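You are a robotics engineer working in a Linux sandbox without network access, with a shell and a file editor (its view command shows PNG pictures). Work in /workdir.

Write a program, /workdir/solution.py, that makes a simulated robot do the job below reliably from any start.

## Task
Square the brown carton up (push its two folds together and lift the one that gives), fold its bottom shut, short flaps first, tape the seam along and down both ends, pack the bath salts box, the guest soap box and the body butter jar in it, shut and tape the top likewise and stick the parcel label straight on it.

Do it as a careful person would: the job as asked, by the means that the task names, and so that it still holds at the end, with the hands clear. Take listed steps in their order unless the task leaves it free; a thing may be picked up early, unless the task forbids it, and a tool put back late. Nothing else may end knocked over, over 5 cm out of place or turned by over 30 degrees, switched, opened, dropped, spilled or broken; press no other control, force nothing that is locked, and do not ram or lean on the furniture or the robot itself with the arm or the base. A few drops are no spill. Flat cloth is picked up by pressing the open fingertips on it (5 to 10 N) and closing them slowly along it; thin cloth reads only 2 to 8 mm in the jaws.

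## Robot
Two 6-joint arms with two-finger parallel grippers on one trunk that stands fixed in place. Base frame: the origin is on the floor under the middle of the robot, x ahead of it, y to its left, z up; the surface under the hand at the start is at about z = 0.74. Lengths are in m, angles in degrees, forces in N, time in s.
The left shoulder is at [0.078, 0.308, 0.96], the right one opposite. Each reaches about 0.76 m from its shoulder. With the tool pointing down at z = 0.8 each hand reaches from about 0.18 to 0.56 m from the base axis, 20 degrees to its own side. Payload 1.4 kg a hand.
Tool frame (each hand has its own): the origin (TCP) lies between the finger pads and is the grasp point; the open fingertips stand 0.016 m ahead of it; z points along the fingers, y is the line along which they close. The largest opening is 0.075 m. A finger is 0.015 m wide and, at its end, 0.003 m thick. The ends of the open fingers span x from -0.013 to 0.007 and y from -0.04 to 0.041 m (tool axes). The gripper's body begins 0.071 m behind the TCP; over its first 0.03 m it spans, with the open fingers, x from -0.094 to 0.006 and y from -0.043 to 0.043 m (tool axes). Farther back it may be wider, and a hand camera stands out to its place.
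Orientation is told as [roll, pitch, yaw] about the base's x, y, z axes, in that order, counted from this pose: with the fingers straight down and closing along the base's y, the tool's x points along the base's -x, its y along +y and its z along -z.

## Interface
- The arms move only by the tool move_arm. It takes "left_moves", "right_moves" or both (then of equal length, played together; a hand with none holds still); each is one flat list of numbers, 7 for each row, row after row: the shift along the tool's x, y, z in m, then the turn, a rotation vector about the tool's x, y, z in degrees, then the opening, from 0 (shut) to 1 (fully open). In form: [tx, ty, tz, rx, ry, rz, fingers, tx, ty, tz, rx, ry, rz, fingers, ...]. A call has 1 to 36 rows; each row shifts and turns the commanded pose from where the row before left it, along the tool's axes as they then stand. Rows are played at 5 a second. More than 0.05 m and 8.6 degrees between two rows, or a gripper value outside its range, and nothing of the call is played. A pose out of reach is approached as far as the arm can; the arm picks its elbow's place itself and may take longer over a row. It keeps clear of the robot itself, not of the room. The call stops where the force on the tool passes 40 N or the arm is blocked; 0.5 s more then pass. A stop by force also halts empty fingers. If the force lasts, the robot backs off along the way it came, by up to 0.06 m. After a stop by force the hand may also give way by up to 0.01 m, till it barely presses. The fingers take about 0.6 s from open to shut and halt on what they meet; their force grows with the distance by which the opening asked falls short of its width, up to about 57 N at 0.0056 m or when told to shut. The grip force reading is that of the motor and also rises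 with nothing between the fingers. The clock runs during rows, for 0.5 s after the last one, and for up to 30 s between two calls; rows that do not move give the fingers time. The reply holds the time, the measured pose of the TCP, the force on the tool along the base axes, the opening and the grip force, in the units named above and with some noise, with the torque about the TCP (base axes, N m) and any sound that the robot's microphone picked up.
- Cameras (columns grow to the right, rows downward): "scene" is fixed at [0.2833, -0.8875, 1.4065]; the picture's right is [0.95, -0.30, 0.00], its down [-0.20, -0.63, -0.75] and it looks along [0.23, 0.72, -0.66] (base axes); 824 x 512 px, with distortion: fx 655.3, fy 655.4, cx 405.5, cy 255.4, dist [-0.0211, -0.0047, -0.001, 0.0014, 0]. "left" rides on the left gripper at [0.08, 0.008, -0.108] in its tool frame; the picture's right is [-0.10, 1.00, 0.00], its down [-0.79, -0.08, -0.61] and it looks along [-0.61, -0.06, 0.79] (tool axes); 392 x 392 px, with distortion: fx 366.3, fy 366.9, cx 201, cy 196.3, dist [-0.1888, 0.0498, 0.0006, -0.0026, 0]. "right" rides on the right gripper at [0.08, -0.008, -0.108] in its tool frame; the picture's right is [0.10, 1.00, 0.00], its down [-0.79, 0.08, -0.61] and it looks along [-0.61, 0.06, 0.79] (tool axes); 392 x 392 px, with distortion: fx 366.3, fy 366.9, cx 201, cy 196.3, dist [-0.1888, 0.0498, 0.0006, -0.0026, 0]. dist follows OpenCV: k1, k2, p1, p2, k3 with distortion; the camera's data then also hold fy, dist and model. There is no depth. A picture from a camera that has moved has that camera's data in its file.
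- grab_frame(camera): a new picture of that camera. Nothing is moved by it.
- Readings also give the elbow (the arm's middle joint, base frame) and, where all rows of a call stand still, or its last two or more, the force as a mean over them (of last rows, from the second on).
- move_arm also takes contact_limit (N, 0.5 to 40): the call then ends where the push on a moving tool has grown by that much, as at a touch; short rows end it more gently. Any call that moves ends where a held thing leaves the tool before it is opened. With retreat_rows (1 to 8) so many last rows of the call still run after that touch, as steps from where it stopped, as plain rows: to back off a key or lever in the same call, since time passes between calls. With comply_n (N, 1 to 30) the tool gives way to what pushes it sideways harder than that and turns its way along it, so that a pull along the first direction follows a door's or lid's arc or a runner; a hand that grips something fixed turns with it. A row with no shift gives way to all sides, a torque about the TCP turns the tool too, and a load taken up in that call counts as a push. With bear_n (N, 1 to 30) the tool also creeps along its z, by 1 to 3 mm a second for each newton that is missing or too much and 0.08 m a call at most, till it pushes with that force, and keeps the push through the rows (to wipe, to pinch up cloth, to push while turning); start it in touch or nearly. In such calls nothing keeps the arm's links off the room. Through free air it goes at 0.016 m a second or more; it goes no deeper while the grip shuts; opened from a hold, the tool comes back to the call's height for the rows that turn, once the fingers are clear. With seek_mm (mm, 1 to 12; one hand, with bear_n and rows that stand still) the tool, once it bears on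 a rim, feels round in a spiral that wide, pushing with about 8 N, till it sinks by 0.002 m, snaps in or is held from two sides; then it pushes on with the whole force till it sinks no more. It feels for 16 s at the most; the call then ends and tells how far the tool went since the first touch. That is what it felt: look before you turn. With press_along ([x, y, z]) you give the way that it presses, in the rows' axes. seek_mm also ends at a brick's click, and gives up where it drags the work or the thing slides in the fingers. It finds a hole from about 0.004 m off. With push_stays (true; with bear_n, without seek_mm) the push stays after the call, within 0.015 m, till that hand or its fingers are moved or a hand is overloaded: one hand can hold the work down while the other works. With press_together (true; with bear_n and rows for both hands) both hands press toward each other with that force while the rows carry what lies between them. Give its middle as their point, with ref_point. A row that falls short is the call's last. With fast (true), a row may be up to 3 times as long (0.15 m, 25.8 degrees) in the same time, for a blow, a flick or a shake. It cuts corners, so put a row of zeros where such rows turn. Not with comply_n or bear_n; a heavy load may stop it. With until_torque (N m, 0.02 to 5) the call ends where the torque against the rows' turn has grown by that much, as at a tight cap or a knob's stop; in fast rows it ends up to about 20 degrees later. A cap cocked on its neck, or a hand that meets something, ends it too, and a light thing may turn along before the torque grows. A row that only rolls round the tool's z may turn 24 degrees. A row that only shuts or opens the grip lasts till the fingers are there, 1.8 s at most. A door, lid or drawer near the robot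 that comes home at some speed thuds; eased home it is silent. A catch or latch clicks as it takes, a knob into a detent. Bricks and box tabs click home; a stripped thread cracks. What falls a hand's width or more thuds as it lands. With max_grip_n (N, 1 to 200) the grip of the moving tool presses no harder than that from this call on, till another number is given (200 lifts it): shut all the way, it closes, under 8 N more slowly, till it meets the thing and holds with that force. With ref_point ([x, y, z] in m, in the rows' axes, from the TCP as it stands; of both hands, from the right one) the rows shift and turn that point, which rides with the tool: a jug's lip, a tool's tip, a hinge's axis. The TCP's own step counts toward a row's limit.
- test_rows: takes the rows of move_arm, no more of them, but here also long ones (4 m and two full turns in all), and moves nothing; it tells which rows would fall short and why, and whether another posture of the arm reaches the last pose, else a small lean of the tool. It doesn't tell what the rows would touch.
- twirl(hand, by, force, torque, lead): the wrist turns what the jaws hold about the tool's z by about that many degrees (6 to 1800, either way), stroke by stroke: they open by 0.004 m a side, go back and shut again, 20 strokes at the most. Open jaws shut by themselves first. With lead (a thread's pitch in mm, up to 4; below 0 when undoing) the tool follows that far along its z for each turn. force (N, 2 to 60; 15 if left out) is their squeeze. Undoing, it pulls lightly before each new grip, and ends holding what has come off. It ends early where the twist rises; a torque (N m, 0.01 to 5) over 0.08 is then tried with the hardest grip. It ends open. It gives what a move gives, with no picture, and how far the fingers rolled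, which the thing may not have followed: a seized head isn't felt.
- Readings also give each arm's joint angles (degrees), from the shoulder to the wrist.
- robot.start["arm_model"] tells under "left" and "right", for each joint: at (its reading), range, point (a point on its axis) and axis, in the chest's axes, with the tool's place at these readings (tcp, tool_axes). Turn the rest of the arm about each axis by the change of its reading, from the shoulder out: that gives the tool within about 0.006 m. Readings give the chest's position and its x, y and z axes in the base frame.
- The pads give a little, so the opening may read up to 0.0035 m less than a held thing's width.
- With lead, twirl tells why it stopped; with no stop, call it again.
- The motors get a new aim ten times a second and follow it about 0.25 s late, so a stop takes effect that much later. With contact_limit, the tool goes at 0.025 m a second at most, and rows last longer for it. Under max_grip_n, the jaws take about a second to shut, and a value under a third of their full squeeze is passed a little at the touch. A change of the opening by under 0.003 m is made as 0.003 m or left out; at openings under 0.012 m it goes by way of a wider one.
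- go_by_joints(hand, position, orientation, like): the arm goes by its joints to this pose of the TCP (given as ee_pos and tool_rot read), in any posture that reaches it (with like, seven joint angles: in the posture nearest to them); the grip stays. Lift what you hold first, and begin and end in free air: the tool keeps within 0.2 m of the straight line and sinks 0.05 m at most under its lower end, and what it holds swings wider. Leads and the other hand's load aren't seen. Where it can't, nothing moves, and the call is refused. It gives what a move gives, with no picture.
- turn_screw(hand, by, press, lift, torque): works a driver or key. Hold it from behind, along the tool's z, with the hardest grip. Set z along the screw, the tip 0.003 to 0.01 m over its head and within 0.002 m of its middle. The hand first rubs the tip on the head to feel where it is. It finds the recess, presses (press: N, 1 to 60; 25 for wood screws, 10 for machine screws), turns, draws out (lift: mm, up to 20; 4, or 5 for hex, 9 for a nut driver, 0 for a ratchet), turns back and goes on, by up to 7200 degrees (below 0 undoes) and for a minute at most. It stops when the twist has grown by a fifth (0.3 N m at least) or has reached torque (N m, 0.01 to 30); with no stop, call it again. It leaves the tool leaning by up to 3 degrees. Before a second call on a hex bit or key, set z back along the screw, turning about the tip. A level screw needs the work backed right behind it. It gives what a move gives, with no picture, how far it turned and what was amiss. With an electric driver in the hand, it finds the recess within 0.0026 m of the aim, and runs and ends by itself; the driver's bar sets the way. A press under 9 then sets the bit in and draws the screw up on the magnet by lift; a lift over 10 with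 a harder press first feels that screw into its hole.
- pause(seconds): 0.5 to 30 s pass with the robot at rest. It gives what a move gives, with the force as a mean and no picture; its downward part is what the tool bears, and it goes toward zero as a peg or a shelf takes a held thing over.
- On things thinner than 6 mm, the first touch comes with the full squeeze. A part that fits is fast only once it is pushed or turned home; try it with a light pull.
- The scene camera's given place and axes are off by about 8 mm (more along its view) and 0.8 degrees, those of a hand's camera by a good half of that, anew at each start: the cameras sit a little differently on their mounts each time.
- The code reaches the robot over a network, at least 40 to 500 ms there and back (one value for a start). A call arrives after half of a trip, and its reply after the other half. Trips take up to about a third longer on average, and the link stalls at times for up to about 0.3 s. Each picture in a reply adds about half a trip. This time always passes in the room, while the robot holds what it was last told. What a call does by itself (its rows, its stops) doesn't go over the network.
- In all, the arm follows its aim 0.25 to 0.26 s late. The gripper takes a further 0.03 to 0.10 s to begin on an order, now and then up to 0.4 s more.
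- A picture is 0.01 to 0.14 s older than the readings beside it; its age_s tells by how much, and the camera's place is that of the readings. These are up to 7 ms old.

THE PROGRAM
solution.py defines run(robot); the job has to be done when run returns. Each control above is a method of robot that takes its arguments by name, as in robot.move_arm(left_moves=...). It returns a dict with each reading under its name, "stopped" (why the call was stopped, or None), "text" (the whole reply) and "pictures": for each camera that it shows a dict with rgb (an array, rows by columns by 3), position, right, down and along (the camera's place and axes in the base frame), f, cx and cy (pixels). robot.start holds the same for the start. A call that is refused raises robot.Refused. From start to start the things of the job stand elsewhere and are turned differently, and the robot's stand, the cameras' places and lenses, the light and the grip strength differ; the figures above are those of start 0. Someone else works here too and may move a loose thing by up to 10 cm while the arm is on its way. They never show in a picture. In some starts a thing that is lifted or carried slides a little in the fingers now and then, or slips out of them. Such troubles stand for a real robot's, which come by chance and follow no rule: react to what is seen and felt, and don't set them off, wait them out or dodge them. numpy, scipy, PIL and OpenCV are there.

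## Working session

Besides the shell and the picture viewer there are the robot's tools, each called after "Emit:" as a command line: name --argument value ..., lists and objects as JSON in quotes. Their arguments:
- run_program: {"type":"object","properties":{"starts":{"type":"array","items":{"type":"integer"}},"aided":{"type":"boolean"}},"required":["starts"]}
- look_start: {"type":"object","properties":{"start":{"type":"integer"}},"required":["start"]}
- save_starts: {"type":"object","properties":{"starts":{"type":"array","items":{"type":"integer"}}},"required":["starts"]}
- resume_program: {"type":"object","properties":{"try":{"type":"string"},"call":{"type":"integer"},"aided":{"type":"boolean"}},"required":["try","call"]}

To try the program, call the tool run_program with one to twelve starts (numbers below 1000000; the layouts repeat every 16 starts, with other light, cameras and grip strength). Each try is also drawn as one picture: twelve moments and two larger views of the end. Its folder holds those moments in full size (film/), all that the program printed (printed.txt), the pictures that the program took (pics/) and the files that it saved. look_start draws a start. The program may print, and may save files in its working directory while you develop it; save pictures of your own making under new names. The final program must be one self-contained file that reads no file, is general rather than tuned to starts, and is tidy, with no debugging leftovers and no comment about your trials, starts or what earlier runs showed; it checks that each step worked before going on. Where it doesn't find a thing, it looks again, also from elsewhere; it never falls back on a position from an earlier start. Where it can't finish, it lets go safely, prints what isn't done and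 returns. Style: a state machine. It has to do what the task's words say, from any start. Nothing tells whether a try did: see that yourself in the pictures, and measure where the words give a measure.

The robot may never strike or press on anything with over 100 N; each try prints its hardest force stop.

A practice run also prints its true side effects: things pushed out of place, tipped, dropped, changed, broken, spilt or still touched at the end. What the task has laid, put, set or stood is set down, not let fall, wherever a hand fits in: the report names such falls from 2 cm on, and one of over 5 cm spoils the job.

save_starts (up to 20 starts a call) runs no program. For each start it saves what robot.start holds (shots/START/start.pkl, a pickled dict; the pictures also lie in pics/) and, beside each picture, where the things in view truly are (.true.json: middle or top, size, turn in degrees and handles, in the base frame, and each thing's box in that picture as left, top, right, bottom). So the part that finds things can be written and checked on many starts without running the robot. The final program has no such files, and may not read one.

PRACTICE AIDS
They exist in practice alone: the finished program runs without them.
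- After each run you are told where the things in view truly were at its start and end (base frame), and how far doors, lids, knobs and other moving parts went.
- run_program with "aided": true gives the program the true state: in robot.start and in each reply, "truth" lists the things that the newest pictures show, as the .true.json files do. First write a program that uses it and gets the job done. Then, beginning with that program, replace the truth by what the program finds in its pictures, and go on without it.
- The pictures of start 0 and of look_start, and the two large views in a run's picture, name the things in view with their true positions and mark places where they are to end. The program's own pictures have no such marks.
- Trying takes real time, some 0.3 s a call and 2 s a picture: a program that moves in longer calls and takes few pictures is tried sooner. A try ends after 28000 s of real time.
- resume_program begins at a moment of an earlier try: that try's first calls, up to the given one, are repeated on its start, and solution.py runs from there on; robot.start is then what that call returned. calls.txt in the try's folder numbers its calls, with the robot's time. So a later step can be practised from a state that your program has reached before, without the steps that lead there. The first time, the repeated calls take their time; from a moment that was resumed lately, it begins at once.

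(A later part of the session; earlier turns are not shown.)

```bash
cd /workdir && cat p/j_tape.py p/k_pack.py p/l_label.py p/z_job.py
```

```text
# ---------------------------------------------------------------- taping

GUN_BALLS = np.array([(0.11, 0.015, 0, 0.05), (0.1244, 0.027, 0, 0.06), (0.18, -0.015, 0, 0.03), (*ROLLER, 0.028), (-0.05, 0, 0, 0.022)])
GUN_WEIGHT = 6.0


def gun_grip(backward):
    """The tool's pose in the gun's axes. Only with the camera toward the roller can the wrist hold the gun upright."""
    return np.array([0.04, 0, -0.003]), aim([sind(22), 0, -cosd(22)], x=[1 if backward else -1, 0, 0])


def on_gun(place, grip, height=0.0, opening=0.0):
    """The hand's pose with this grip on the gun as it lies at the place."""
    axes = rot(place[2] * UP)
    return on_table(place, GUN_HEIGHT + height) + axes @ grip[0], axes @ grip[1], opening


def hold_gun(bench, grip):
    bench.grip = grip
    bench.hands.right.load = np.column_stack([(GUN_BALLS[:, :3] - grip[0]) @ grip[1], GUN_BALLS[:, 3]])
    bench.hands.right.weight = GUN_WEIGHT


def pick_gun(bench, backward):
    hands, right, place, grip = bench.hands, bench.hands.right, bench.places['gun'], gun_grip(backward)
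    hands.travel(right, [on_gun(place, grip, height, 0.7) for height in (0.09, 0.05)], bench.boxes())
    hands.settle(right)
    hands.move(right=on_gun(place, grip, 0, 0.7), step=0.015)
    hands.move(right=on_gun(place, grip), max_grip_n=200)
    log('gunwidth', right.width)
    if not 0.017 < right.width < 0.027:
        raise Trouble("the gun's handle is not between the fingers")
    hold_gun(bench, grip)
    del bench.places['gun']
    hands.move(right=on_gun(place, grip, 0.06), step=0.015)


def put_gun(bench, place):
    hands, right, grip = bench.hands, bench.hands.right, bench.grip
    hands.travel(right, [on_gun(place, grip, 0.06)], bench.boxes())
    hands.settle(right)
    hands.move(right=[on_gun(place, grip, height) for height in (0.02, 0.002)], step=0.008)
    right.load, right.weight = right.load[:0], 0.0
    hands.move(right=[on_gun(place, grip)] * 2 + [on_gun(place, grip, 0, 0.7)] * 3 + [on_gun(place, grip, 0.09, 0.7)])
    bench.places['gun'], bench.grip = place, None


def gun_rest(bench):
    """The place next to its own where the gun can be taken with the camera toward the roller."""
    home, hub = bench.homes['gun'], GUN_BALLS[1, :3]
    middle = on_table(home) + rot(home[2] * UP) @ hub
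    middle[0] = max(min(middle[0] - 0.02, 0.47), bench.homes['tray'][0] - 0.04)
    places = [np.array([*(middle - rot(yaw * UP) @ hub)[:2], yaw]) for yaw in range(0, 61, 3)]
    return min(places, key=lambda place: 0.1 * abs(place[2] - home[2]) + sum(
        bench.hands.right.lacks(*on_gun(place + [0, 0, -4], gun_grip(True), height)[:2], hand_balls(0.7, False), []).sum()
        for height in (0, 0.09)))


def at_seam(bench, along, height, lean, force=np.zeros(3), aside=0.0):
    """The hand's pose with the gun's roller at this place in the seam's plane, pushing with this force."""
    carton, (p, R) = bench.carton, bench.grip
    axes = aim(-carton.v, x=-sind(lean) * carton.u - cosd(lean) * UP)
    pose = carton.rim + along * carton.u + aside * carton.v + height * UP + axes @ (p - ROLLER), axes @ R, 0.0
    return bench.hands.right.pressing(pose, force, (ROLLER - p) @ R)


def bring_gun(bench):
    bench.hands.travel(bench.hands.right, [at_seam(bench, 0.19, 0.0, 40)], bench.boxes())
    bench.hands.settle(bench.hands.right)


def lay_strip(bench):
    """Roll the tape up the right end, over the edge and along the seam past its middle; there the blade cuts it."""
    hands, right, carton = bench.hands, bench.hands.right, bench.carton
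    wall, top, aside = LONG / 2 + CARD + ROLLER_RADIUS, CARD / 2 + ROLLER_RADIUS, 0.0

    def roll(along, height, lean, push=0.0, press=0.0):
        return at_seam(bench, along, height, lean, -push * carton.u - press * UP, aside)

    hands.move(right=[roll(wall + gap, -0.06, 45) for gap in (0.04, 0.015)], step=0.02)
    hands.settle(right)
    for step in ((wall, -0.06, 45, 6.5), (wall, -0.035, 45, 6.5), (wall, -0.005, 43, 6), (wall - 0.01, top, 38, 5), (0.105, top, 32, 3, 3),
                 (0.09, top, 26, 2, 7), (0.045, top, 22, 2, 8), (0, top, 20, 2, 8), (-0.035, top, 20, 2, 8)):
        hands.move(right=roll(*step), step=0.007, turn=4)
        roller = right.tip((ROLLER - bench.grip[0]) @ bench.grip[1])
        aside -= 0.7 * (roller - carton.rim) @ carton.v
        log('   roller', I((roller - carton.rim) @ carton.axes * 1000), true_roller(bench), 'aside %.3f' % aside)
    for step in ((-0.04, top + 0.012, 35), (-0.05, top + 0.035, 55), (-0.04, top + 0.1, 45)):
        hands.move(right=roll(*step), step=0.012, turn=5)


def let_go(bench):
    left = bench.hands.left
    bench.hands.move(left.backed(0.03 * UP - 0.01 * bench.carton.u, 0.09 * UP - 0.05 * bench.carton.u))


def spin(bench, place):
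    """Two fingertips on opposite walls, at opposite ends, turn the shut carton clockwise: half a turn takes two goes."""
    hands, carton, boxes = bench.hands, bench.carton, bench.boxes('carton')
    left, right, bulk = hands.left, hands.right, carton.bulk()
    crosswise = abs(wrap(carton.yaw, 180)) > 55
    length, width = (LONG / 2, SHORT / 2) if crosswise else (SHORT / 2, LONG / 2)
    start = 90 + wrap(carton.yaw + 90 * crosswise, 180)
    turn = SPIN * crosswise - start

    def tip(arm, share, gap, lift=0.0):
        middle, yaw = carton.rim + share * (on_table(place) - carton.place), start + share * turn
        point = middle + arm.side * ((length - 0.028) * heading(yaw) + (width + CARD + gap) * heading(yaw + 90))
        body = Box(bulk.centre + middle - carton.rim, rot(share * turn * UP) @ bulk.axes, bulk.half)
        if arm is right:
            wish, offset, other = aim(-UP, x=heading(yaw + 90)), FLAT_SIDE, None
        else:
            wish, offset = aim(heading(yaw / 3 - 68) - 0.8 * UP, x=-UP), TIP
            other = right.balls(tip(right, share, gap, lift * share))
        return arm.fit([point + (lift - 0.025) * UP], wish, offset, boxes=boxes + [body], other=other, gap=0.008)[0]

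    for arm in (right, left):
        hands.travel(arm, [tip(arm, 0, 0.025, 0.06), tip(arm, 0, 0.018)], bench.boxes())
    hands.settle(left, right)
    hands.move(*([tip(arm, share, 0) for share in np.linspace(0, 1, 10)] for arm in (left, right)), step=0.012)
    hands.move(*([tip(arm, 1, 0.018), tip(arm, 1, 0.03, 0.07)] for arm in (left, right)), step=0.02)
    bench.carton = Carton(*place, wrap(carton.yaw + turn + 60, 180) - 60, 90, carton.flaps, carton.lower)


SPIN = -15


# ---------------------------------------------------------------- packing

SLOTS = {'salts': (0.0, 0.036), 'soap': (-0.044, -0.034), 'jar': (0.044, -0.034)}
SLANTS = np.arange(-35, 36, 5)
ITEM_GRIPS = np.array([aim([sind(slant), 0, -cosd(slant)], x=[1, 0, 0]) for slant in SLANTS])


def grip_height(name):
    return SIZES[name][2] / 2 + 0.008


def item_balls(name):
    """Balls that fill an item, in its own axes from the grip point; the first is its middle."""
    length, width, height = SIZES[name]
    return np.array([(x * (length - height) / 2, y * (width - height) / 2, -0.008, height / 2)
                     for x, y in ((0, 0), (1, 1), (1, -1), (-1, 1), (-1, -1))])


def over_item(name, places, lift=0.0):
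    """For each of the item's places: the hand's place, and its axes for each grip."""
    points = np.array([on_table(place, TRAY_FLOOR - TABLE + grip_height(name) + lift) for place in places])
    return points[:, None], np.array([rot(place[2] * UP) for place in places])[:, None] @ ITEM_GRIPS


def reach_margins(bench, arm, name, places):
    hand, boxes = hand_balls(1.0) + [0, 0, 0, -0.004], bench.boxes(name)
    return np.minimum(*(arm.margin(*over_item(name, places, lift), hand, boxes) for lift in (0, 0.06))).clip(max=0.016)


def ways_to_take(bench, arm, name):
    """For each grip: the margin that the arm has at best, and the yaw for it. The fingers turn a box that is a little askew."""
    turns = np.arange(0, 360, 6)
    askew = np.abs(wrap(turns, 180)) * (name != 'jar')
    places = bench.places[name] + turns[askew < 15, None] * UP
    margins = reach_margins(bench, arm, name, places) - 0.0003 * askew[askew < 15, None]
    rolls = inverse(arm.side, on_table(places[0]), np.array([rot(yaw * UP) @ ITEM_GRIPS[0] for yaw in places[:, 2]]))[:, 5]
    return margins.max(0), places[(margins - 1e-6 * np.abs(rolls)[:, None]).argmax(0), 2]


def surroundings(carton):
    """All that lies outside the open carton's walls and flaps."""
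    return [Box(middle + 0.048 * axes[:, 1] + FLAP / 2 * UP, axes, [0.2, 0.05, (depth + FLAP) / 2])
            for middle, axes, _, depth in map(carton.wall, range(4))]


def packing_poses(bench, name):
    """For each grip: the room that the hand has at best in the carton, and that pose."""
    carton, (along, across) = bench.carton, SLOTS[name]
    leans, sides = np.repeat(np.arange(-6, 19, 3), 2), np.tile([0, 180], 9)
    axes = np.array([rot(lean * carton.u) @ rot((carton.yaw + side) * UP) for lean, side in zip(leans, sides)])[:, None] @ ITEM_GRIPS
    points = carton.place + along * carton.u + across * carton.v + np.outer(2 * CARD + grip_height(name) + 0.0004 * abs(leans), UP)
    rooms = bench.hands.right.margin(points[:, None], axes, hand_balls(0.3, tips=False), surroundings(carton)).clip(max=0.014)
    rooms -= 0.0004 * abs(leans - 150 * across)[:, None]
    return rooms.max(0), [(points[best], axes[best, i]) for i, best in enumerate(rooms.argmax(0))]


def take_item(bench, arm, name, yaw, grip):
    hands, (points, axes) = bench.hands, over_item(name, [(*bench.places[name][:2], yaw)])
    pose = (points[0, 0], axes[0, grip], 1.0)
    hands.travel(arm, [raised(pose, 0.06), raised(pose, 0.04)], bench.boxes())
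    hands.settle(arm)
    hands.go(arm, pose, step=0.012)
    hands.go(arm, (None, None, 0.0), max_grip_n=20)
    log('width', arm.width)
    if abs(arm.width - SIZES[name][1] + 0.002) > 0.006:
        raise Trouble('the ' + name + ' is not between the fingers')
    balls = item_balls(name)
    arm.load, arm.weight = np.column_stack([balls[:, :3] @ ITEM_GRIPS[grip], balls[:, 3]]), 1.5
    del bench.places[name]
    hands.go(arm, raised(arm.goal, 0.06), step=0.015)


def set_down(bench, arm, name, way):
    """Lower the item along the way, let go, and come back."""
    hands, opening = bench.hands, (SIZES[name][1] + 0.01) / 0.075
    hands.travel(arm, way[:1], bench.boxes())
    hands.go(arm, way[1:-1], step=0.02)
    hands.settle(arm)
    hands.go(arm, raised(way[-1], -0.004), step=0.008)
    arm.load, arm.weight = arm.load[:0], 0.0
    hands.go(arm, [(*way[-1][:2], opening)] * 3 + [(p, R, opening) for p, R, _ in way[-2::-1]], step=0.02, max_grip_n=200)


def hand_over(bench, name, grips):
    """The left hand sets the item on or beside the tray, where the right one can take it with one of these grips."""
    left, right, tray = bench.hands.left, bench.hands.right, bench.places['tray']
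    spots = np.array([(tray[0] + x, tray[1] + y, yaw) for x in np.arange(-0.07, 0.03, 0.015) for y in np.arange(-0.22, 0.08, 0.015)
                      for yaw in range(0, 360, 15)])
    corners = np.array([on_table(spot, 0.02) + item_balls(name)[:, :3] @ rot(spot[2] * UP).T for spot in spots])
    beside, radius = Box(on_table(tray), tray[2], [0.1, 0.105, 1]).distance(corners), SIZES[name][2] / 2 + 0.008
    flat = (beside.max(1) < -radius) | (beside.min(1) > radius + 0.01) & (corners[..., 0].min(1) > tray[0] - 0.11 + radius)
    spots = spots[flat & (np.min([box.distance(corners).min(1) for box in bench.boxes(name, 'tray')], 0) > radius + 0.012)]
    if not len(spots):
        raise Trouble('there is no room to pass the ' + name + ' on')
    takes, yaws = ways_to_take(bench, left, name)
    retakes = np.max([reach_margins(bench, right, name, spots + turn * UP)[:, grips] for turn in (0, 180)], (0, 2))[:, None]
    scores = np.minimum(np.minimum(takes, reach_margins(bench, left, name, spots)), retakes) + 0.1 * retakes
    scores -= 8e-5 * abs(SLANTS) + 1e-5 * abs(wrap(spots[:, 2:] - yaws)) + 0.003 * spots[:, 1:2]
    spot, grip = np.unravel_index(scores.argmax(), scores.shape)
    log('relay', name, I(spots[spot] * [1000, 1000, 1]), SLANTS[grip], round(scores.max() * 1000))
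    if scores.max() < 0:
        raise Trouble('the ' + name + ' is out of reach')
    take_item(bench, left, name, yaws[grip], grip)
    points, axes = over_item(name, [spots[spot]])
    set_down(bench, left, name, [(points[0, 0] + height * UP, axes[0, grip], 0.0) for height in (0.06, 0.015, 0)])
    bench.places[name] = spots[spot]


def pack(bench, name):
    """Set the item in the carton, or first within the right hand's reach. Tells whether it is in."""
    right, carton = bench.hands.right, bench.carton
    (rooms, poses), (takes, yaws) = packing_poses(bench, name), ways_to_take(bench, right, name)
    grips = rooms > rooms.max() - 0.004
    scores = np.where(grips, takes + 0.5 * (rooms - rooms.max()), -1)
    log('rooms', name, I(rooms * 1000), I(rotvec(poses[scores.argmax()][1] @ ITEM_GRIPS[scores.argmax()].T)), 'direct', round(scores.max() * 1000))
    if scores.max() < 0.005:
        hand_over(bench, name, grips)
        return False
    grip = scores.argmax()
    take_item(bench, right, name, yaws[grip], grip)
    p, R = poses[grip]
    inward = -carton.v * ((p - carton.place) @ carton.v)
    steps = ((0.21, 0.8), (0.17, 0.7), (0.13, 0.6), (0.09, 0.4), (0.055, 0))
    way = right.fit([p + height * UP + share * inward for height, share in steps], R, np.zeros(3), 0.5, surroundings(carton), gap=0.008)
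    set_down(bench, right, name, [(p, R, 0.0) for p, R, _ in way] + [(p + 0.015 * UP, R, 0.0), (p, R, 0.0)])
    return True
# ---------------------------------------------------------------- the label

BITE = 0.016


def pinching_label(edge, ahead, pitch, side, opening=0.0):
    """The left hand's pose with its fingers above and below the label's edge, the camera to this side."""
    R = aim(cosd(pitch) * ahead - sind(pitch) * UP, x=side * cross(UP, ahead))
    return edge + BITE * ahead - R @ TIP, R, opening


def take_label(bench):
    hands, left, place = bench.hands, bench.hands.left, bench.places['label']
    ahead, boxes = heading(place[2]), bench.boxes('label')
    edge = on_table(place, LABEL_HEIGHT - TABLE) - LABEL[0] / 2 * ahead

    def approach(pitch, side):
        return [pinching_label(edge - back * ahead, ahead, pitch, side, 0.45) for back in (0.06, 0.035, 0)]

    pitch, side = min(((pitch, side) for pitch in range(0, 46, 5) for side in (1, -1)), key=lambda way: 0.05 * way[0] + sum(
        left.lacks(p, R, hand_balls(0.45, False), boxes).sum() for p, R, _ in approach(*way)))
    log('pitch', pitch, side)
    way = approach(pitch, side)
    hands.travel(left, way[:2], bench.boxes())
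    hands.settle(left)
    hands.move(way[2], step=0.01)
    hands.settle(left)
    hands.move((None, None, 0.0), max_grip_n=200)
    return edge, ahead, pitch, side
# ---------------------------------------------------------------- the job

class Job:
    def __init__(self, robot):
        self.hands = Hands(robot)
        self.eyes = Eyes(self.hands)
        self.bench = Bench(self.hands, self.eyes)
```

```bash
cd /workdir && cat p/dev.py exp/st.py exp/lab.py exp/last.py lg.sh exp/data.py exp/fc.py
```

```text
import pickle, builtins, time
np.set_printoptions(precision=4, suppress=True, linewidth=200)
def I(a): return '('+','.join(str(int(round(x))) for x in a)+')'
def log(*a):
    with open('log.txt','a') as f: builtins.print(*a,file=f)
class Spy:
    """dev wrapper: counts and records the calls"""
    def __init__(s,robot):
        s.robot=robot; s.auto=False; s.Refused=robot.Refused; s.start=robot.start; s.n=0; s.truth={}; s.hands=None; s.drift=None; s.state=None; s.t=0; s.note(s.start,'start',{})
    def note(s,r,name,kw):
        for t in r.get('truth') or []: s.truth[t['name']]=dict(t,n=s.n)
        s.t=r.get('time',s.t)
        d={k:v for k,v in r.items() if k not in('pictures','arm_model')}
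        d['pictures']={c:{k:v for k,v in p.items() if k!='rgb'} for c,p in (r.get('pictures') or {}).items()}
        if s.hands: d['cmd']={a.name:(a.command,a.goal) for a in (s.hands.left,s.hands.right)}
        pickle.dump(dict(d,n=s.n,call=name,kw=kw),open('obs.pkl','ab'))
        return r
    def __getattr__(s,name):
        def call(**kw):
            s.n+=1; r=s.note(getattr(s.robot,name)(**kw),name,kw)
            if name=='move_arm' and s.hands:
                extra=[l for l in r['text'].split('\n') if not l.startswith(('time','left_','right_','chest','left joints','right joints','stops so far'))]
                out=[]
                for a in (s.hands.left,s.hands.right):
                    if a.name+'_moves' in kw:
                        p=np.array(r[a.name+'_ee_pos']); a.read(r); out.append(f"{a.name[0].upper()}{I(a.tip()*1000)}e{I((a.p-a.goal[0])*1000)}f{I(a.force)}w{a.width*1000:.0f}")
                if s.auto: s.grab_frame(camera='scene')
                log(f'#{s.n}',*out,cstr(true_carton(s))+tilt_of(s) if s.drift is not None and 'brown carton back wall' in s.truth else '',' | '.join(extra).replace('the force on the tool passed its limit','F').replace('(the readings are from after the stop); the commanded pose is now the measured one','')[:200])
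            return r
        return call
    def mark(s,name,state):
        pickle.dump(dict(n=s.n,t=s.t,name=name,truth=s.truth,state=state),open(f'mark_{name}.pkl','wb')); log('MARK',name,s.n)
    def carton(s):
        T=s.truth; c=T.get('brown carton')
        if not c: return
        out=[f"{''.join(w[0] for w in n.split()[2:])}={t['now']:.0f}" for n,t in T.items() if n.startswith('brown carton ') and 'now' in t and abs(t['now'])>2.5]
        k=T.get('brown carton back wall',c)
        log('   carton',I((np.array(c['centre'])+k['centre'])*500),c.get('yaw'),c.get('tilt'),' '.join(sorted(out)))
TN={'salts':'bath salts box','soap':'guest soap box','jar':'body butter jar','label':'parcel label','tray':'toiletries tray','flat':'brown carton','gun':'blue tape gun','leaflet':'carton leaflet'}
def true_place(n,T):
    t=T[TN[n]]; return np.array([*(t['handles'][0]+.0055*heading(t['yaw']) if n=='gun' else t['centre'])[:2],t['yaw']+90*(n in('label','leaflet'))])
def errs(places,T): return ' '.join(f"{n}{I([*(1000*(p-true_place(n,T))[:2]),0 if n=='jar' else wrap(p[2]-true_place(n,T)[2],180)])}" if TN[n] in T and n!='leaflet' else f'{n}@{I(p*[1000,1000,1])}' for n,p in places.items())
def freeze(job):
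    h,e,b=job.hands,job.eyes,job.bench; keep=lambda o:{k:v for k,v in vars(o).items() if isinstance(v,(int,float,str,bool,dict,list,tuple,set,np.ndarray,type(None)))}
    return dict(arms={a.name:vars(a) for a in (h.left,h.right)},mounts={a.name:m for a,m in e.mounts.items()},scene=e.scene,errors=e.errors,given=e.given,
                bench=keep(b),carton=b.carton and vars(b.carton),job=keep(job),drift=getattr(h.robot,'drift',None) if isinstance(getattr(h.robot,'drift',None),np.ndarray) else None)
def thaw(job,s):
    h,e,b=job.hands,job.eyes,job.bench
    for a in (h.left,h.right): vars(a).update(s['arms'][a.name]); e.mounts[a]=s['mounts'][a.name]
    e.scene,e.errors,e.given=s['scene'],s['errors'],s['given']; vars(b).update(s['bench']); vars(job).update(s['job']); h.robot.drift=s['drift']
    [vars(a).setdefault('weight',0.) for a in (h.left,h.right)]; b.carton=Carton(0,0,0); vars(b.carton).update(s['carton'])
def frame_drift(job):
    b,T=job.bench,job.hands.robot.truth; c=b.carton; P=dict(b.places,flat=np.array([*c.place[:2],c.yaw])); N=[n for n in P if n not in('leaflet','tray','gun') and TN[n] in T]+['flat']*2
    A=np.array([complex(*true_place(n,T)[:2]) for n in N]); B=np.array([complex(*P[n][:2]) for n in N]); r=((B-B.mean())*np.conj(A-A.mean())).sum(); r/=abs(r)
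    t=B.mean()-r*A.mean(); return np.array([t.real,t.imag,np.degrees(np.angle(r))])
def ours(spy,p): return rot(spy.drift[2]*UP)@np.array(p,float)+[*spy.drift[:2],0]
def true_carton(spy):
    T=spy.truth; c=T['brown carton']; f=ours(spy,c['centre']); yaw=wrap(c['yaw']+spy.drift[2]+90,180)-90; u=heading(yaw); v=heading(yaw+90)
    W={n:t for n,t in T.items() if n.startswith('brown carton ') and 'now' in t}; walls=[t for n,t in W.items() if n.endswith('wall')]; w=max(walls,key=lambda t:t['n'])
    skew=180-w['now'] if 'back' in w['name'] else w['now']; k=ours(spy,T['brown carton back wall']['centre']); d=k-f
    flaps=[t for n,t in W.items() if n.endswith('flap')]
    if abs(d[2])>.7*norm(d-u*(d@u)) and f[2]<.76 or f[2]>.89 or skew<25:
        low=f if f[2]<k[2] else k; C=Carton(*low[:2],yaw,skew,lying=True)
    else:
        d=d*np.sign(d@v); m=(f+k)/2; C=Carton(*m[:2],yaw,math.degrees(math.atan2((d@v)*.17/.174,d@u)),lower=90*(f[2]<.83))
    lower=[]
    for t in flaps:
        p=ours(spy,t['pivot'])
        if (p-C.middle)@C.axes[:,2]>0: C.flaps[np.argmin([norm(p-C.wall(i)[0]) for i in range(4)])]=t['now']
        else: lower.append(t['now'])
    if C.lying and lower and np.mean(lower)>45: C.lower=90
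    return C
def tilt_of(s):
    T=s.truth; d=np.array(T['brown carton back wall']['centre'])-T['brown carton']['centre']; v=heading(T['brown carton']['yaw']+90); v*=np.sign(v[0]); m=(np.array(T['brown carton back wall']['centre'])+T['brown carton']['centre'])/2
    return f" t{math.degrees(math.atan2(d@v,d[2])):.0f} z{m[2]*1000:.0f}"
def cstr(C): return f"{'lie' if C.lying else 'up' if C.lower else 'legs'}{I([*C.place[:2]*1000,C.yaw,C.skew])}{I(C.flaps)}"
def dev_look(bench,tag):
    spy=bench.hands.robot; h=bench.hands; h.wait(0.5); bench.carton=true_carton(spy); n0=spy.n
    bench.eyes.look(bench.carton.rim if not bench.carton.lying else bench.carton.middle,bench.boxes(),(h.right,h.left))
    bench.carton=true_carton(spy); log('LOOK',tag,cstr(bench.carton)); pickle.dump(dict(tag=tag,n=spy.n,carton=vars(bench.carton),places=bench.places),open('looks.pkl','ab'))
def true_roller(b):
    spy=b.hands.robot
    if not hasattr(spy,'truth'): return ''
    t=spy.truth['blue tape gun']; c=ours(spy,t['centre']); d=unit(c-ours(spy,t['handles'][0])); n=b.hands.right.R@b.grip[1].T@UP; n=unit(n-d*(d@n))
    X=rot(-10.25*n)@d; C=true_carton(spy); ax=np.column_stack([b.carton.u,b.carton.v,UP])
    return 'true'+I((c+0.1418*X-0.051*np.cross(n,X)-C.rim)@ax*1000)+f" lean {math.degrees(math.atan2(-X@ax[:,0],-X[2])):.0f} pitch {math.degrees(math.asin(X@ax[:,1])):.0f} age {spy.n-t['n']}"
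def dev_gun(b):
    spy=b.hands.robot; h=b.hands; v=b.eyes.views_round(h.right,[on_table(b.places['gun'],.03)+.09*heading(b.places['gun'][2])],b.boxes(),distances=(0.3,0.42),lowest=55)
    old=b.places['gun']; p,*q=find('gun',v,old,.1); t=true_place('gun',spy.truth); t=np.array([*ours(spy,[*t[:2],0])[:2],t[2]+spy.drift[2]]); log('GUN',I(p*[1000,1000,1]),'moved',I((p-old)*[1000,1000,1]),'err',I((p-t)*[1000,1000,1]),np.round(q,2)); b.places['gun']=p
def start_job(robot):
    spy=Spy(robot)
    if MARK: spy.start=dict(spy.pause(seconds=0.5),pictures={c:dict(position=[0,0,0],right=[1,0,0],down=[0,1,0],along=[0,0,1]) for c in('scene','left','right')})
    job=Job(spy); spy.hands=job.hands; spy.drift=None
    if MARK:
        M=min(pickle.loads(bytes.fromhex(MARK)),key=lambda m:.01*abs(m['t']-spy.t)+100*sum(norm(m['state']['arms'][a]['reading'][0]-spy.start[a+'_ee_pos']) for a in('left','right')))
        spy.truth.update({n:t for n,t in M['truth'].items() if n not in spy.truth}); thaw(job,M['state']); spy.n+=M['n']; return spy,job,M['name']
    job.bench.survey(); spy.drift=frame_drift(job); log('RES',errs(job.bench.places,spy.truth),spy.drift); spy.mark('survey',freeze(job)); return spy,job,'survey'
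def run_steps(robot,steps,last=None):
    spy,job,name=start_job(robot); names=[n for n,_ in steps]
    for n,step in steps[names.index(name)+1 if name in names else 0:]:
        log('==',n); spy.auto=n in AUTO
        try: step(job.bench)
        except (Trouble,robot.Refused) as e: log('TROUBLE',n,e); spy.mark('trouble',freeze(job)); job.eyes.view(); return
        spy.mark(n,freeze(job))
        if n==last: break
def dev_item(b,n):
    spy=b.hands.robot; h=b.hands; h.left.idle=h.right.idle=True; old=b.places[n]
    v=b.eyes.look(on_table(old,.03),b.boxes(),(h.left,h.right),spread=(.05,.05,.02))
    p,*q=find(n,v,old,.11); t=true_place(n,spy.truth); t=np.array([*ours(spy,[*t[:2],0])[:2],t[2]+spy.drift[2]]); log('ITEM',n,I(p*[1000,1000,1]),'moved',I((p-old)*[1000,1000,1]),'err',I((p-t)*[1000,1000,1]),np.round(q,2)); b.places[n]=p
def in_carton(b):
    spy=b.hands.robot; C=true_carton(spy); log('IN',*[n+I((ours(spy,spy.truth[TN[n]]['centre'])-C.place)@C.axes*1000)+f"t{spy.truth[TN[n]].get('tilt',0)}" for n in ITEMS])
def L(f,tag):
    def step(b): f(b); dev_look(b,tag)
    return step
def rest(b): dev_gun(b); pick_gun(b,False); put_gun(b,gun_rest(b))
def arm_up(b):
    dev_gun(b); pick_gun(b,True); bring_gun(b); h=b.hands; v=b.eyes.look(b.carton.rim+.1*b.carton.u+.05*UP,b.boxes(),(h.left,)); log('ARMED',I((h.right.tip((ROLLER-b.grip[0])@b.grip[1])-b.carton.rim)@b.carton.axes*1000),true_roller(b))
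    pickle.dump(dict(tag='gun',n=h.robot.n,carton=vars(true_carton(h.robot)),places=b.places),open('looks.pkl','ab'))
def strip(b): hold_shut(b); lay_strip(b); let_go(b)
def down(b): put_gun(b,gun_rest(b))
def taping(k): return [('armed'+k,arm_up),('strip'+k,strip),('down'+k,L(down,'taped'))]
def flaps(k): return [('short'+k,L(crease_short_flaps,'short')),('far'+k,L(fold_far_flap,'far')),('near'+k,L(lambda b:turn_flat(b,0),'near'))]
def spins(k): return [('spinA'+k,L(lambda b:spin(b,b.work_place(.2)),'spun')),('spinB'+k,L(lambda b:spin(b,b.work_place(.2)),'spun'))]
def packs(n):
    def step(b):
        for i in range(3):
            dev_item(b,n)
            if pack(b,n): break
        b.hands.left.idle=b.hands.right.idle=True; dev_look(b,'packed'); in_carton(b)
    return step
STEPS=[('square',L(square_up,'lying')),('stand',L(stand_up,'stood')),('shift',L(lambda b:shift(b,b.work_place(.155)),'shift')),*flaps(''),('rest',rest),*taping('1'),*spins('1'),*taping('2'),
  ('flip',L(lambda b:turn_over(b,b.work_place(.155)),'flip')),*[(n,packs(n)) for n in ('jar','soap','salts')],
  ('shift2',L(lambda b:shift(b,b.work_place(.155)),'shift')),*flaps('2'),*taping('3'),*spins('2'),*taping('4')]
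def run(robot): run_steps(robot,STEPS,LAST)
def lt(b):
    t=b.hands.robot.truth['parcel label']; log('   label',I(ours(b.hands.robot,t['centre'])*1000),t['yaw'],t['tilt'],t['size'],t.get('foot_top_z'),b.hands.robot.n-t['n'])
def peel(b):
    h=b.hands; dev_item(b,'label'); edge,ahead,pitch,side=take_label(b)
    h.left.idle=False
    b.eyes.go_to(h.right,min(b.eyes.viewpoints(h.right,edge,b.boxes(),distances=(.3,.4),lowest=20),key=lambda j:forward(-1,j)[0][0][2]+.5*abs(forward(-1,j)[0][0][0]-.55)),b.boxes())
    for back,up in((0,0),(0,.01),(.005,.025),(.015,.045),(.03,.07),(.05,.1),(.08,.12)):
        h.move(pinching_label(edge-back*ahead+up*UP,ahead,pitch,side),step=.008); b.eyes.view(h.right); b.eyes.view(h.left); lt(b)
STEPS+=[('peel',peel)]
def lc(b):
    spy=b.hands.robot; t=spy.truth['parcel label']; C=true_carton(spy); log('   label',I((ours(spy,t['centre'])-C.rim)@C.axes*1000),round(t['yaw']+spy.drift[2]-C.yaw+90),t['tilt'],I((np.array(t['foot_top_z'])-C.rim[2])*1000),spy.n-t['n'])
def stick(b):
    h=b.hands; c=b.carton; u=c.u; spot=c.rim-.041*c.v+CARD/2*UP; boxes=b.boxes()
    h.left.load=np.array([(0,0,.06,.04),(0,.03,.08,.03),(0,-.03,.08,.03)])
    def hold(along,height,pitch,opening=0.): return pinching_label(spot+along*u+height*UP,u,pitch,1,opening)
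    def finger(along,height,force=0.,across=0.,opening=0.):
        pose,=h.right.fit([spot+along*u+height*UP+across*c.v],aim(-.5*u+.2*c.v-UP,c.v),TIP,opening,boxes=b.boxes('carton'),other=h.left.balls(hold(-.057,.01,28)))
        return h.right.pressing(pose,-force*UP)
    h.park(h.right,boxes); h.travel(h.left,[hold(-.04,.11,20)],boxes); h.settle(h.left); lc(b)
    h.travel(h.right,[finger(.1,.1)],boxes); h.settle(h.right)
    for along,height,pitch in((-.04,.08,20),(-.04,.065,20),(-.042,.055,20),(-.048,.04,22),(-.053,.025,25),(-.056,.012,28)):
        h.move(hold(along,height,pitch),step=.008); lc(b)
    for s in ((.04,.03),(.04,0,4),(.04,0,8)): h.move(right=finger(*s),step=.01); lc(b)
    h.move(hold(-.056,.012,28,.15)); lc(b)
    for along,height in((-.066,.012),(-.08,.014),(-.1,.025),(-.14,.06)): h.move(hold(along,height,28,.15),step=.008); lc(b)
    h.left.load=h.left.load[:0]
    h.move(right=finger(.04,.04)); lc(b)
    h.left.idle=True; h.park(h.left,boxes); lc(b)
    for along in (0,-.045):
        h.move(right=[finger(along,.03),finger(along,0,8)],step=.01); lc(b); h.move(right=finger(along,.03)); lc(b)
    h.right.idle=True; dev_look(b,'label'); lc(b)
STEPS+=[('stick',stick)]
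LAST='stick'; AUTO=('stick',)
#!/bin/bash
# lg.sh RUNGLOB [from-pattern] : logs after the pattern, without pure travel lines
for d in runs/$1; do echo "--- $d"; awk -v p="${2:-^==}" '$0~p{f=1} f' $d/log.txt | sed 's/ *$//' | cut -c1-${W:-190}; done
"""views at the marks that follow a look"""
import sys,glob,os,json; sys.path.insert(0,'/workdir'); sys.path.insert(0,'/workdir/exp')
from lib1 import *
import lib1
from PIL import Image
def stream(f):
    out=[]
    with open(f,'rb') as h:
        while True:
            try: out.append(pickle.load(h))
            except EOFError: return out
class Replay:
    def __init__(s,d):
        s.d=d; s.obs=stream(d+'/obs.pkl'); g=[o for o in s.obs if o['call']=='grab_frame']
        fs=sorted(glob.glob(d+'/pics/*.png'),key=lambda f:int(os.path.basename(f).split('_')[0]))[-len(g):]
        s.file={o['n']:(f,o) for f,o in zip(fs,g)}
        s.start=dict(next(o for o in s.obs if 'left_ee_pos' in o),pictures={c:dict(position=[0,0,0],right=[1,0,0],down=[0,1,0],along=[0,0,1]) for c in('scene','left','right')})
    def grab_frame(s,camera):
        f,o=s.file[s.n]; assert f.endswith(camera+'.png'),(f,camera)
        return dict(pictures={camera:dict(o['pictures'][camera],rgb=np.array(Image.open(f).convert('RGB')))})
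    def job(s,mark):
        M=pickle.load(open(mark,'rb')); job=Job(s); thaw(job,M['state']); s.truth=M['truth']; return job
    def views(s,job,ns):
        out=[]
        for n in ns:
            r=[o for o in s.obs if o['n']<=n and 'left_ee_pos' in o][-1]
            for a in (job.hands.left,job.hands.right): a.read(r)
            s.n=n; cam=list(s.file[n][1]['pictures'])[0]; out.append(job.eyes.view(getattr(job.hands,cam,None)))
        return out
def looks(pattern):
    for d in sorted(glob.glob('/workdir/runs/'+pattern)):
        if not os.path.exists(d+'/looks.pkl'): continue
        R=Replay(d); marks=sorted((pickle.load(open(m,'rb'))['n'],m) for m in glob.glob(d+'/mark_*.pkl'))
        for L in stream(d+'/looks.pkl'):
            if L['tag']=='gun': continue
            job=R.job(min(marks,key=lambda m:abs(m[0]-L['n']))[1]); C=Carton(0,0,0); vars(C).update(L['carton'])
            ns=[n for n in sorted(R.file) if n<=L['n']][-3:]; job.bench.places=L['places']
            yield os.path.basename(d),L['tag'],job,C,R.views(job,ns)
def draw(view,shape,colour=(255,0,0),centre=None,half=.2,size=400):
    im=np.array(view.picture['rgb']).copy(); im[view.free==0]//=2; k=3; im=cv2.resize(im,None,fx=k,fy=k,interpolation=cv2.INTER_CUBIC)
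    for sh,col in (shape if isinstance(shape,list) else [(shape,colour)]):
        for p in view.project(view.seen_edges(sh,.004)[2]): cv2.circle(im,tuple(int(x) for x in (p+.5)*k),1,col,-1)
    if centre is None: return im
    c=view.project(centre)*k; r=half*view.picture['f']*k/norm(centre-view.eye)
    return np.array(Image.fromarray(im).crop(tuple(int(x) for x in (*(c-r),*(c+r)))).resize((size,size),Image.LANCZOS))
def sheet(ims,cols,out='/workdir/v/a.png'):
    ims=list(ims)
    while len(ims)%cols: ims.append(ims[0]*0)
    Image.fromarray(np.vstack([np.hstack(ims[i:i+cols]) for i in range(0,len(ims),cols)])).save(out)
if __name__=='__main__':
    for d,tag,job,C,views in looks(sys.argv[1]): print(d,tag,cstr(C),[v.arm and v.arm.name for v in views])
from data import *
rng=np.random.default_rng(1); ims=[]
for d,tag,job,C,views in looks(sys.argv[1]):
    t=time.time(); L=Carton(*(C.place[:2]+rng.normal(size=2)*.02),C.yaw+rng.normal()*6,C.skew+rng.normal()*3,C.flaps+rng.normal(size=4)*10*(not C.lying),C.lower,C.lying)
    F,sc,sh=find_carton(views,L,.07,range(-18,19,6))
    print(d,tag,cstr(C),'err',I((F.place-C.place)[:2]*1000),I([F.yaw-C.yaw,F.skew-C.skew]),I(F.flaps-C.flaps),'%.0f %.2f %.1fs'%(sc,sh,time.time()-t),flush=True)
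```

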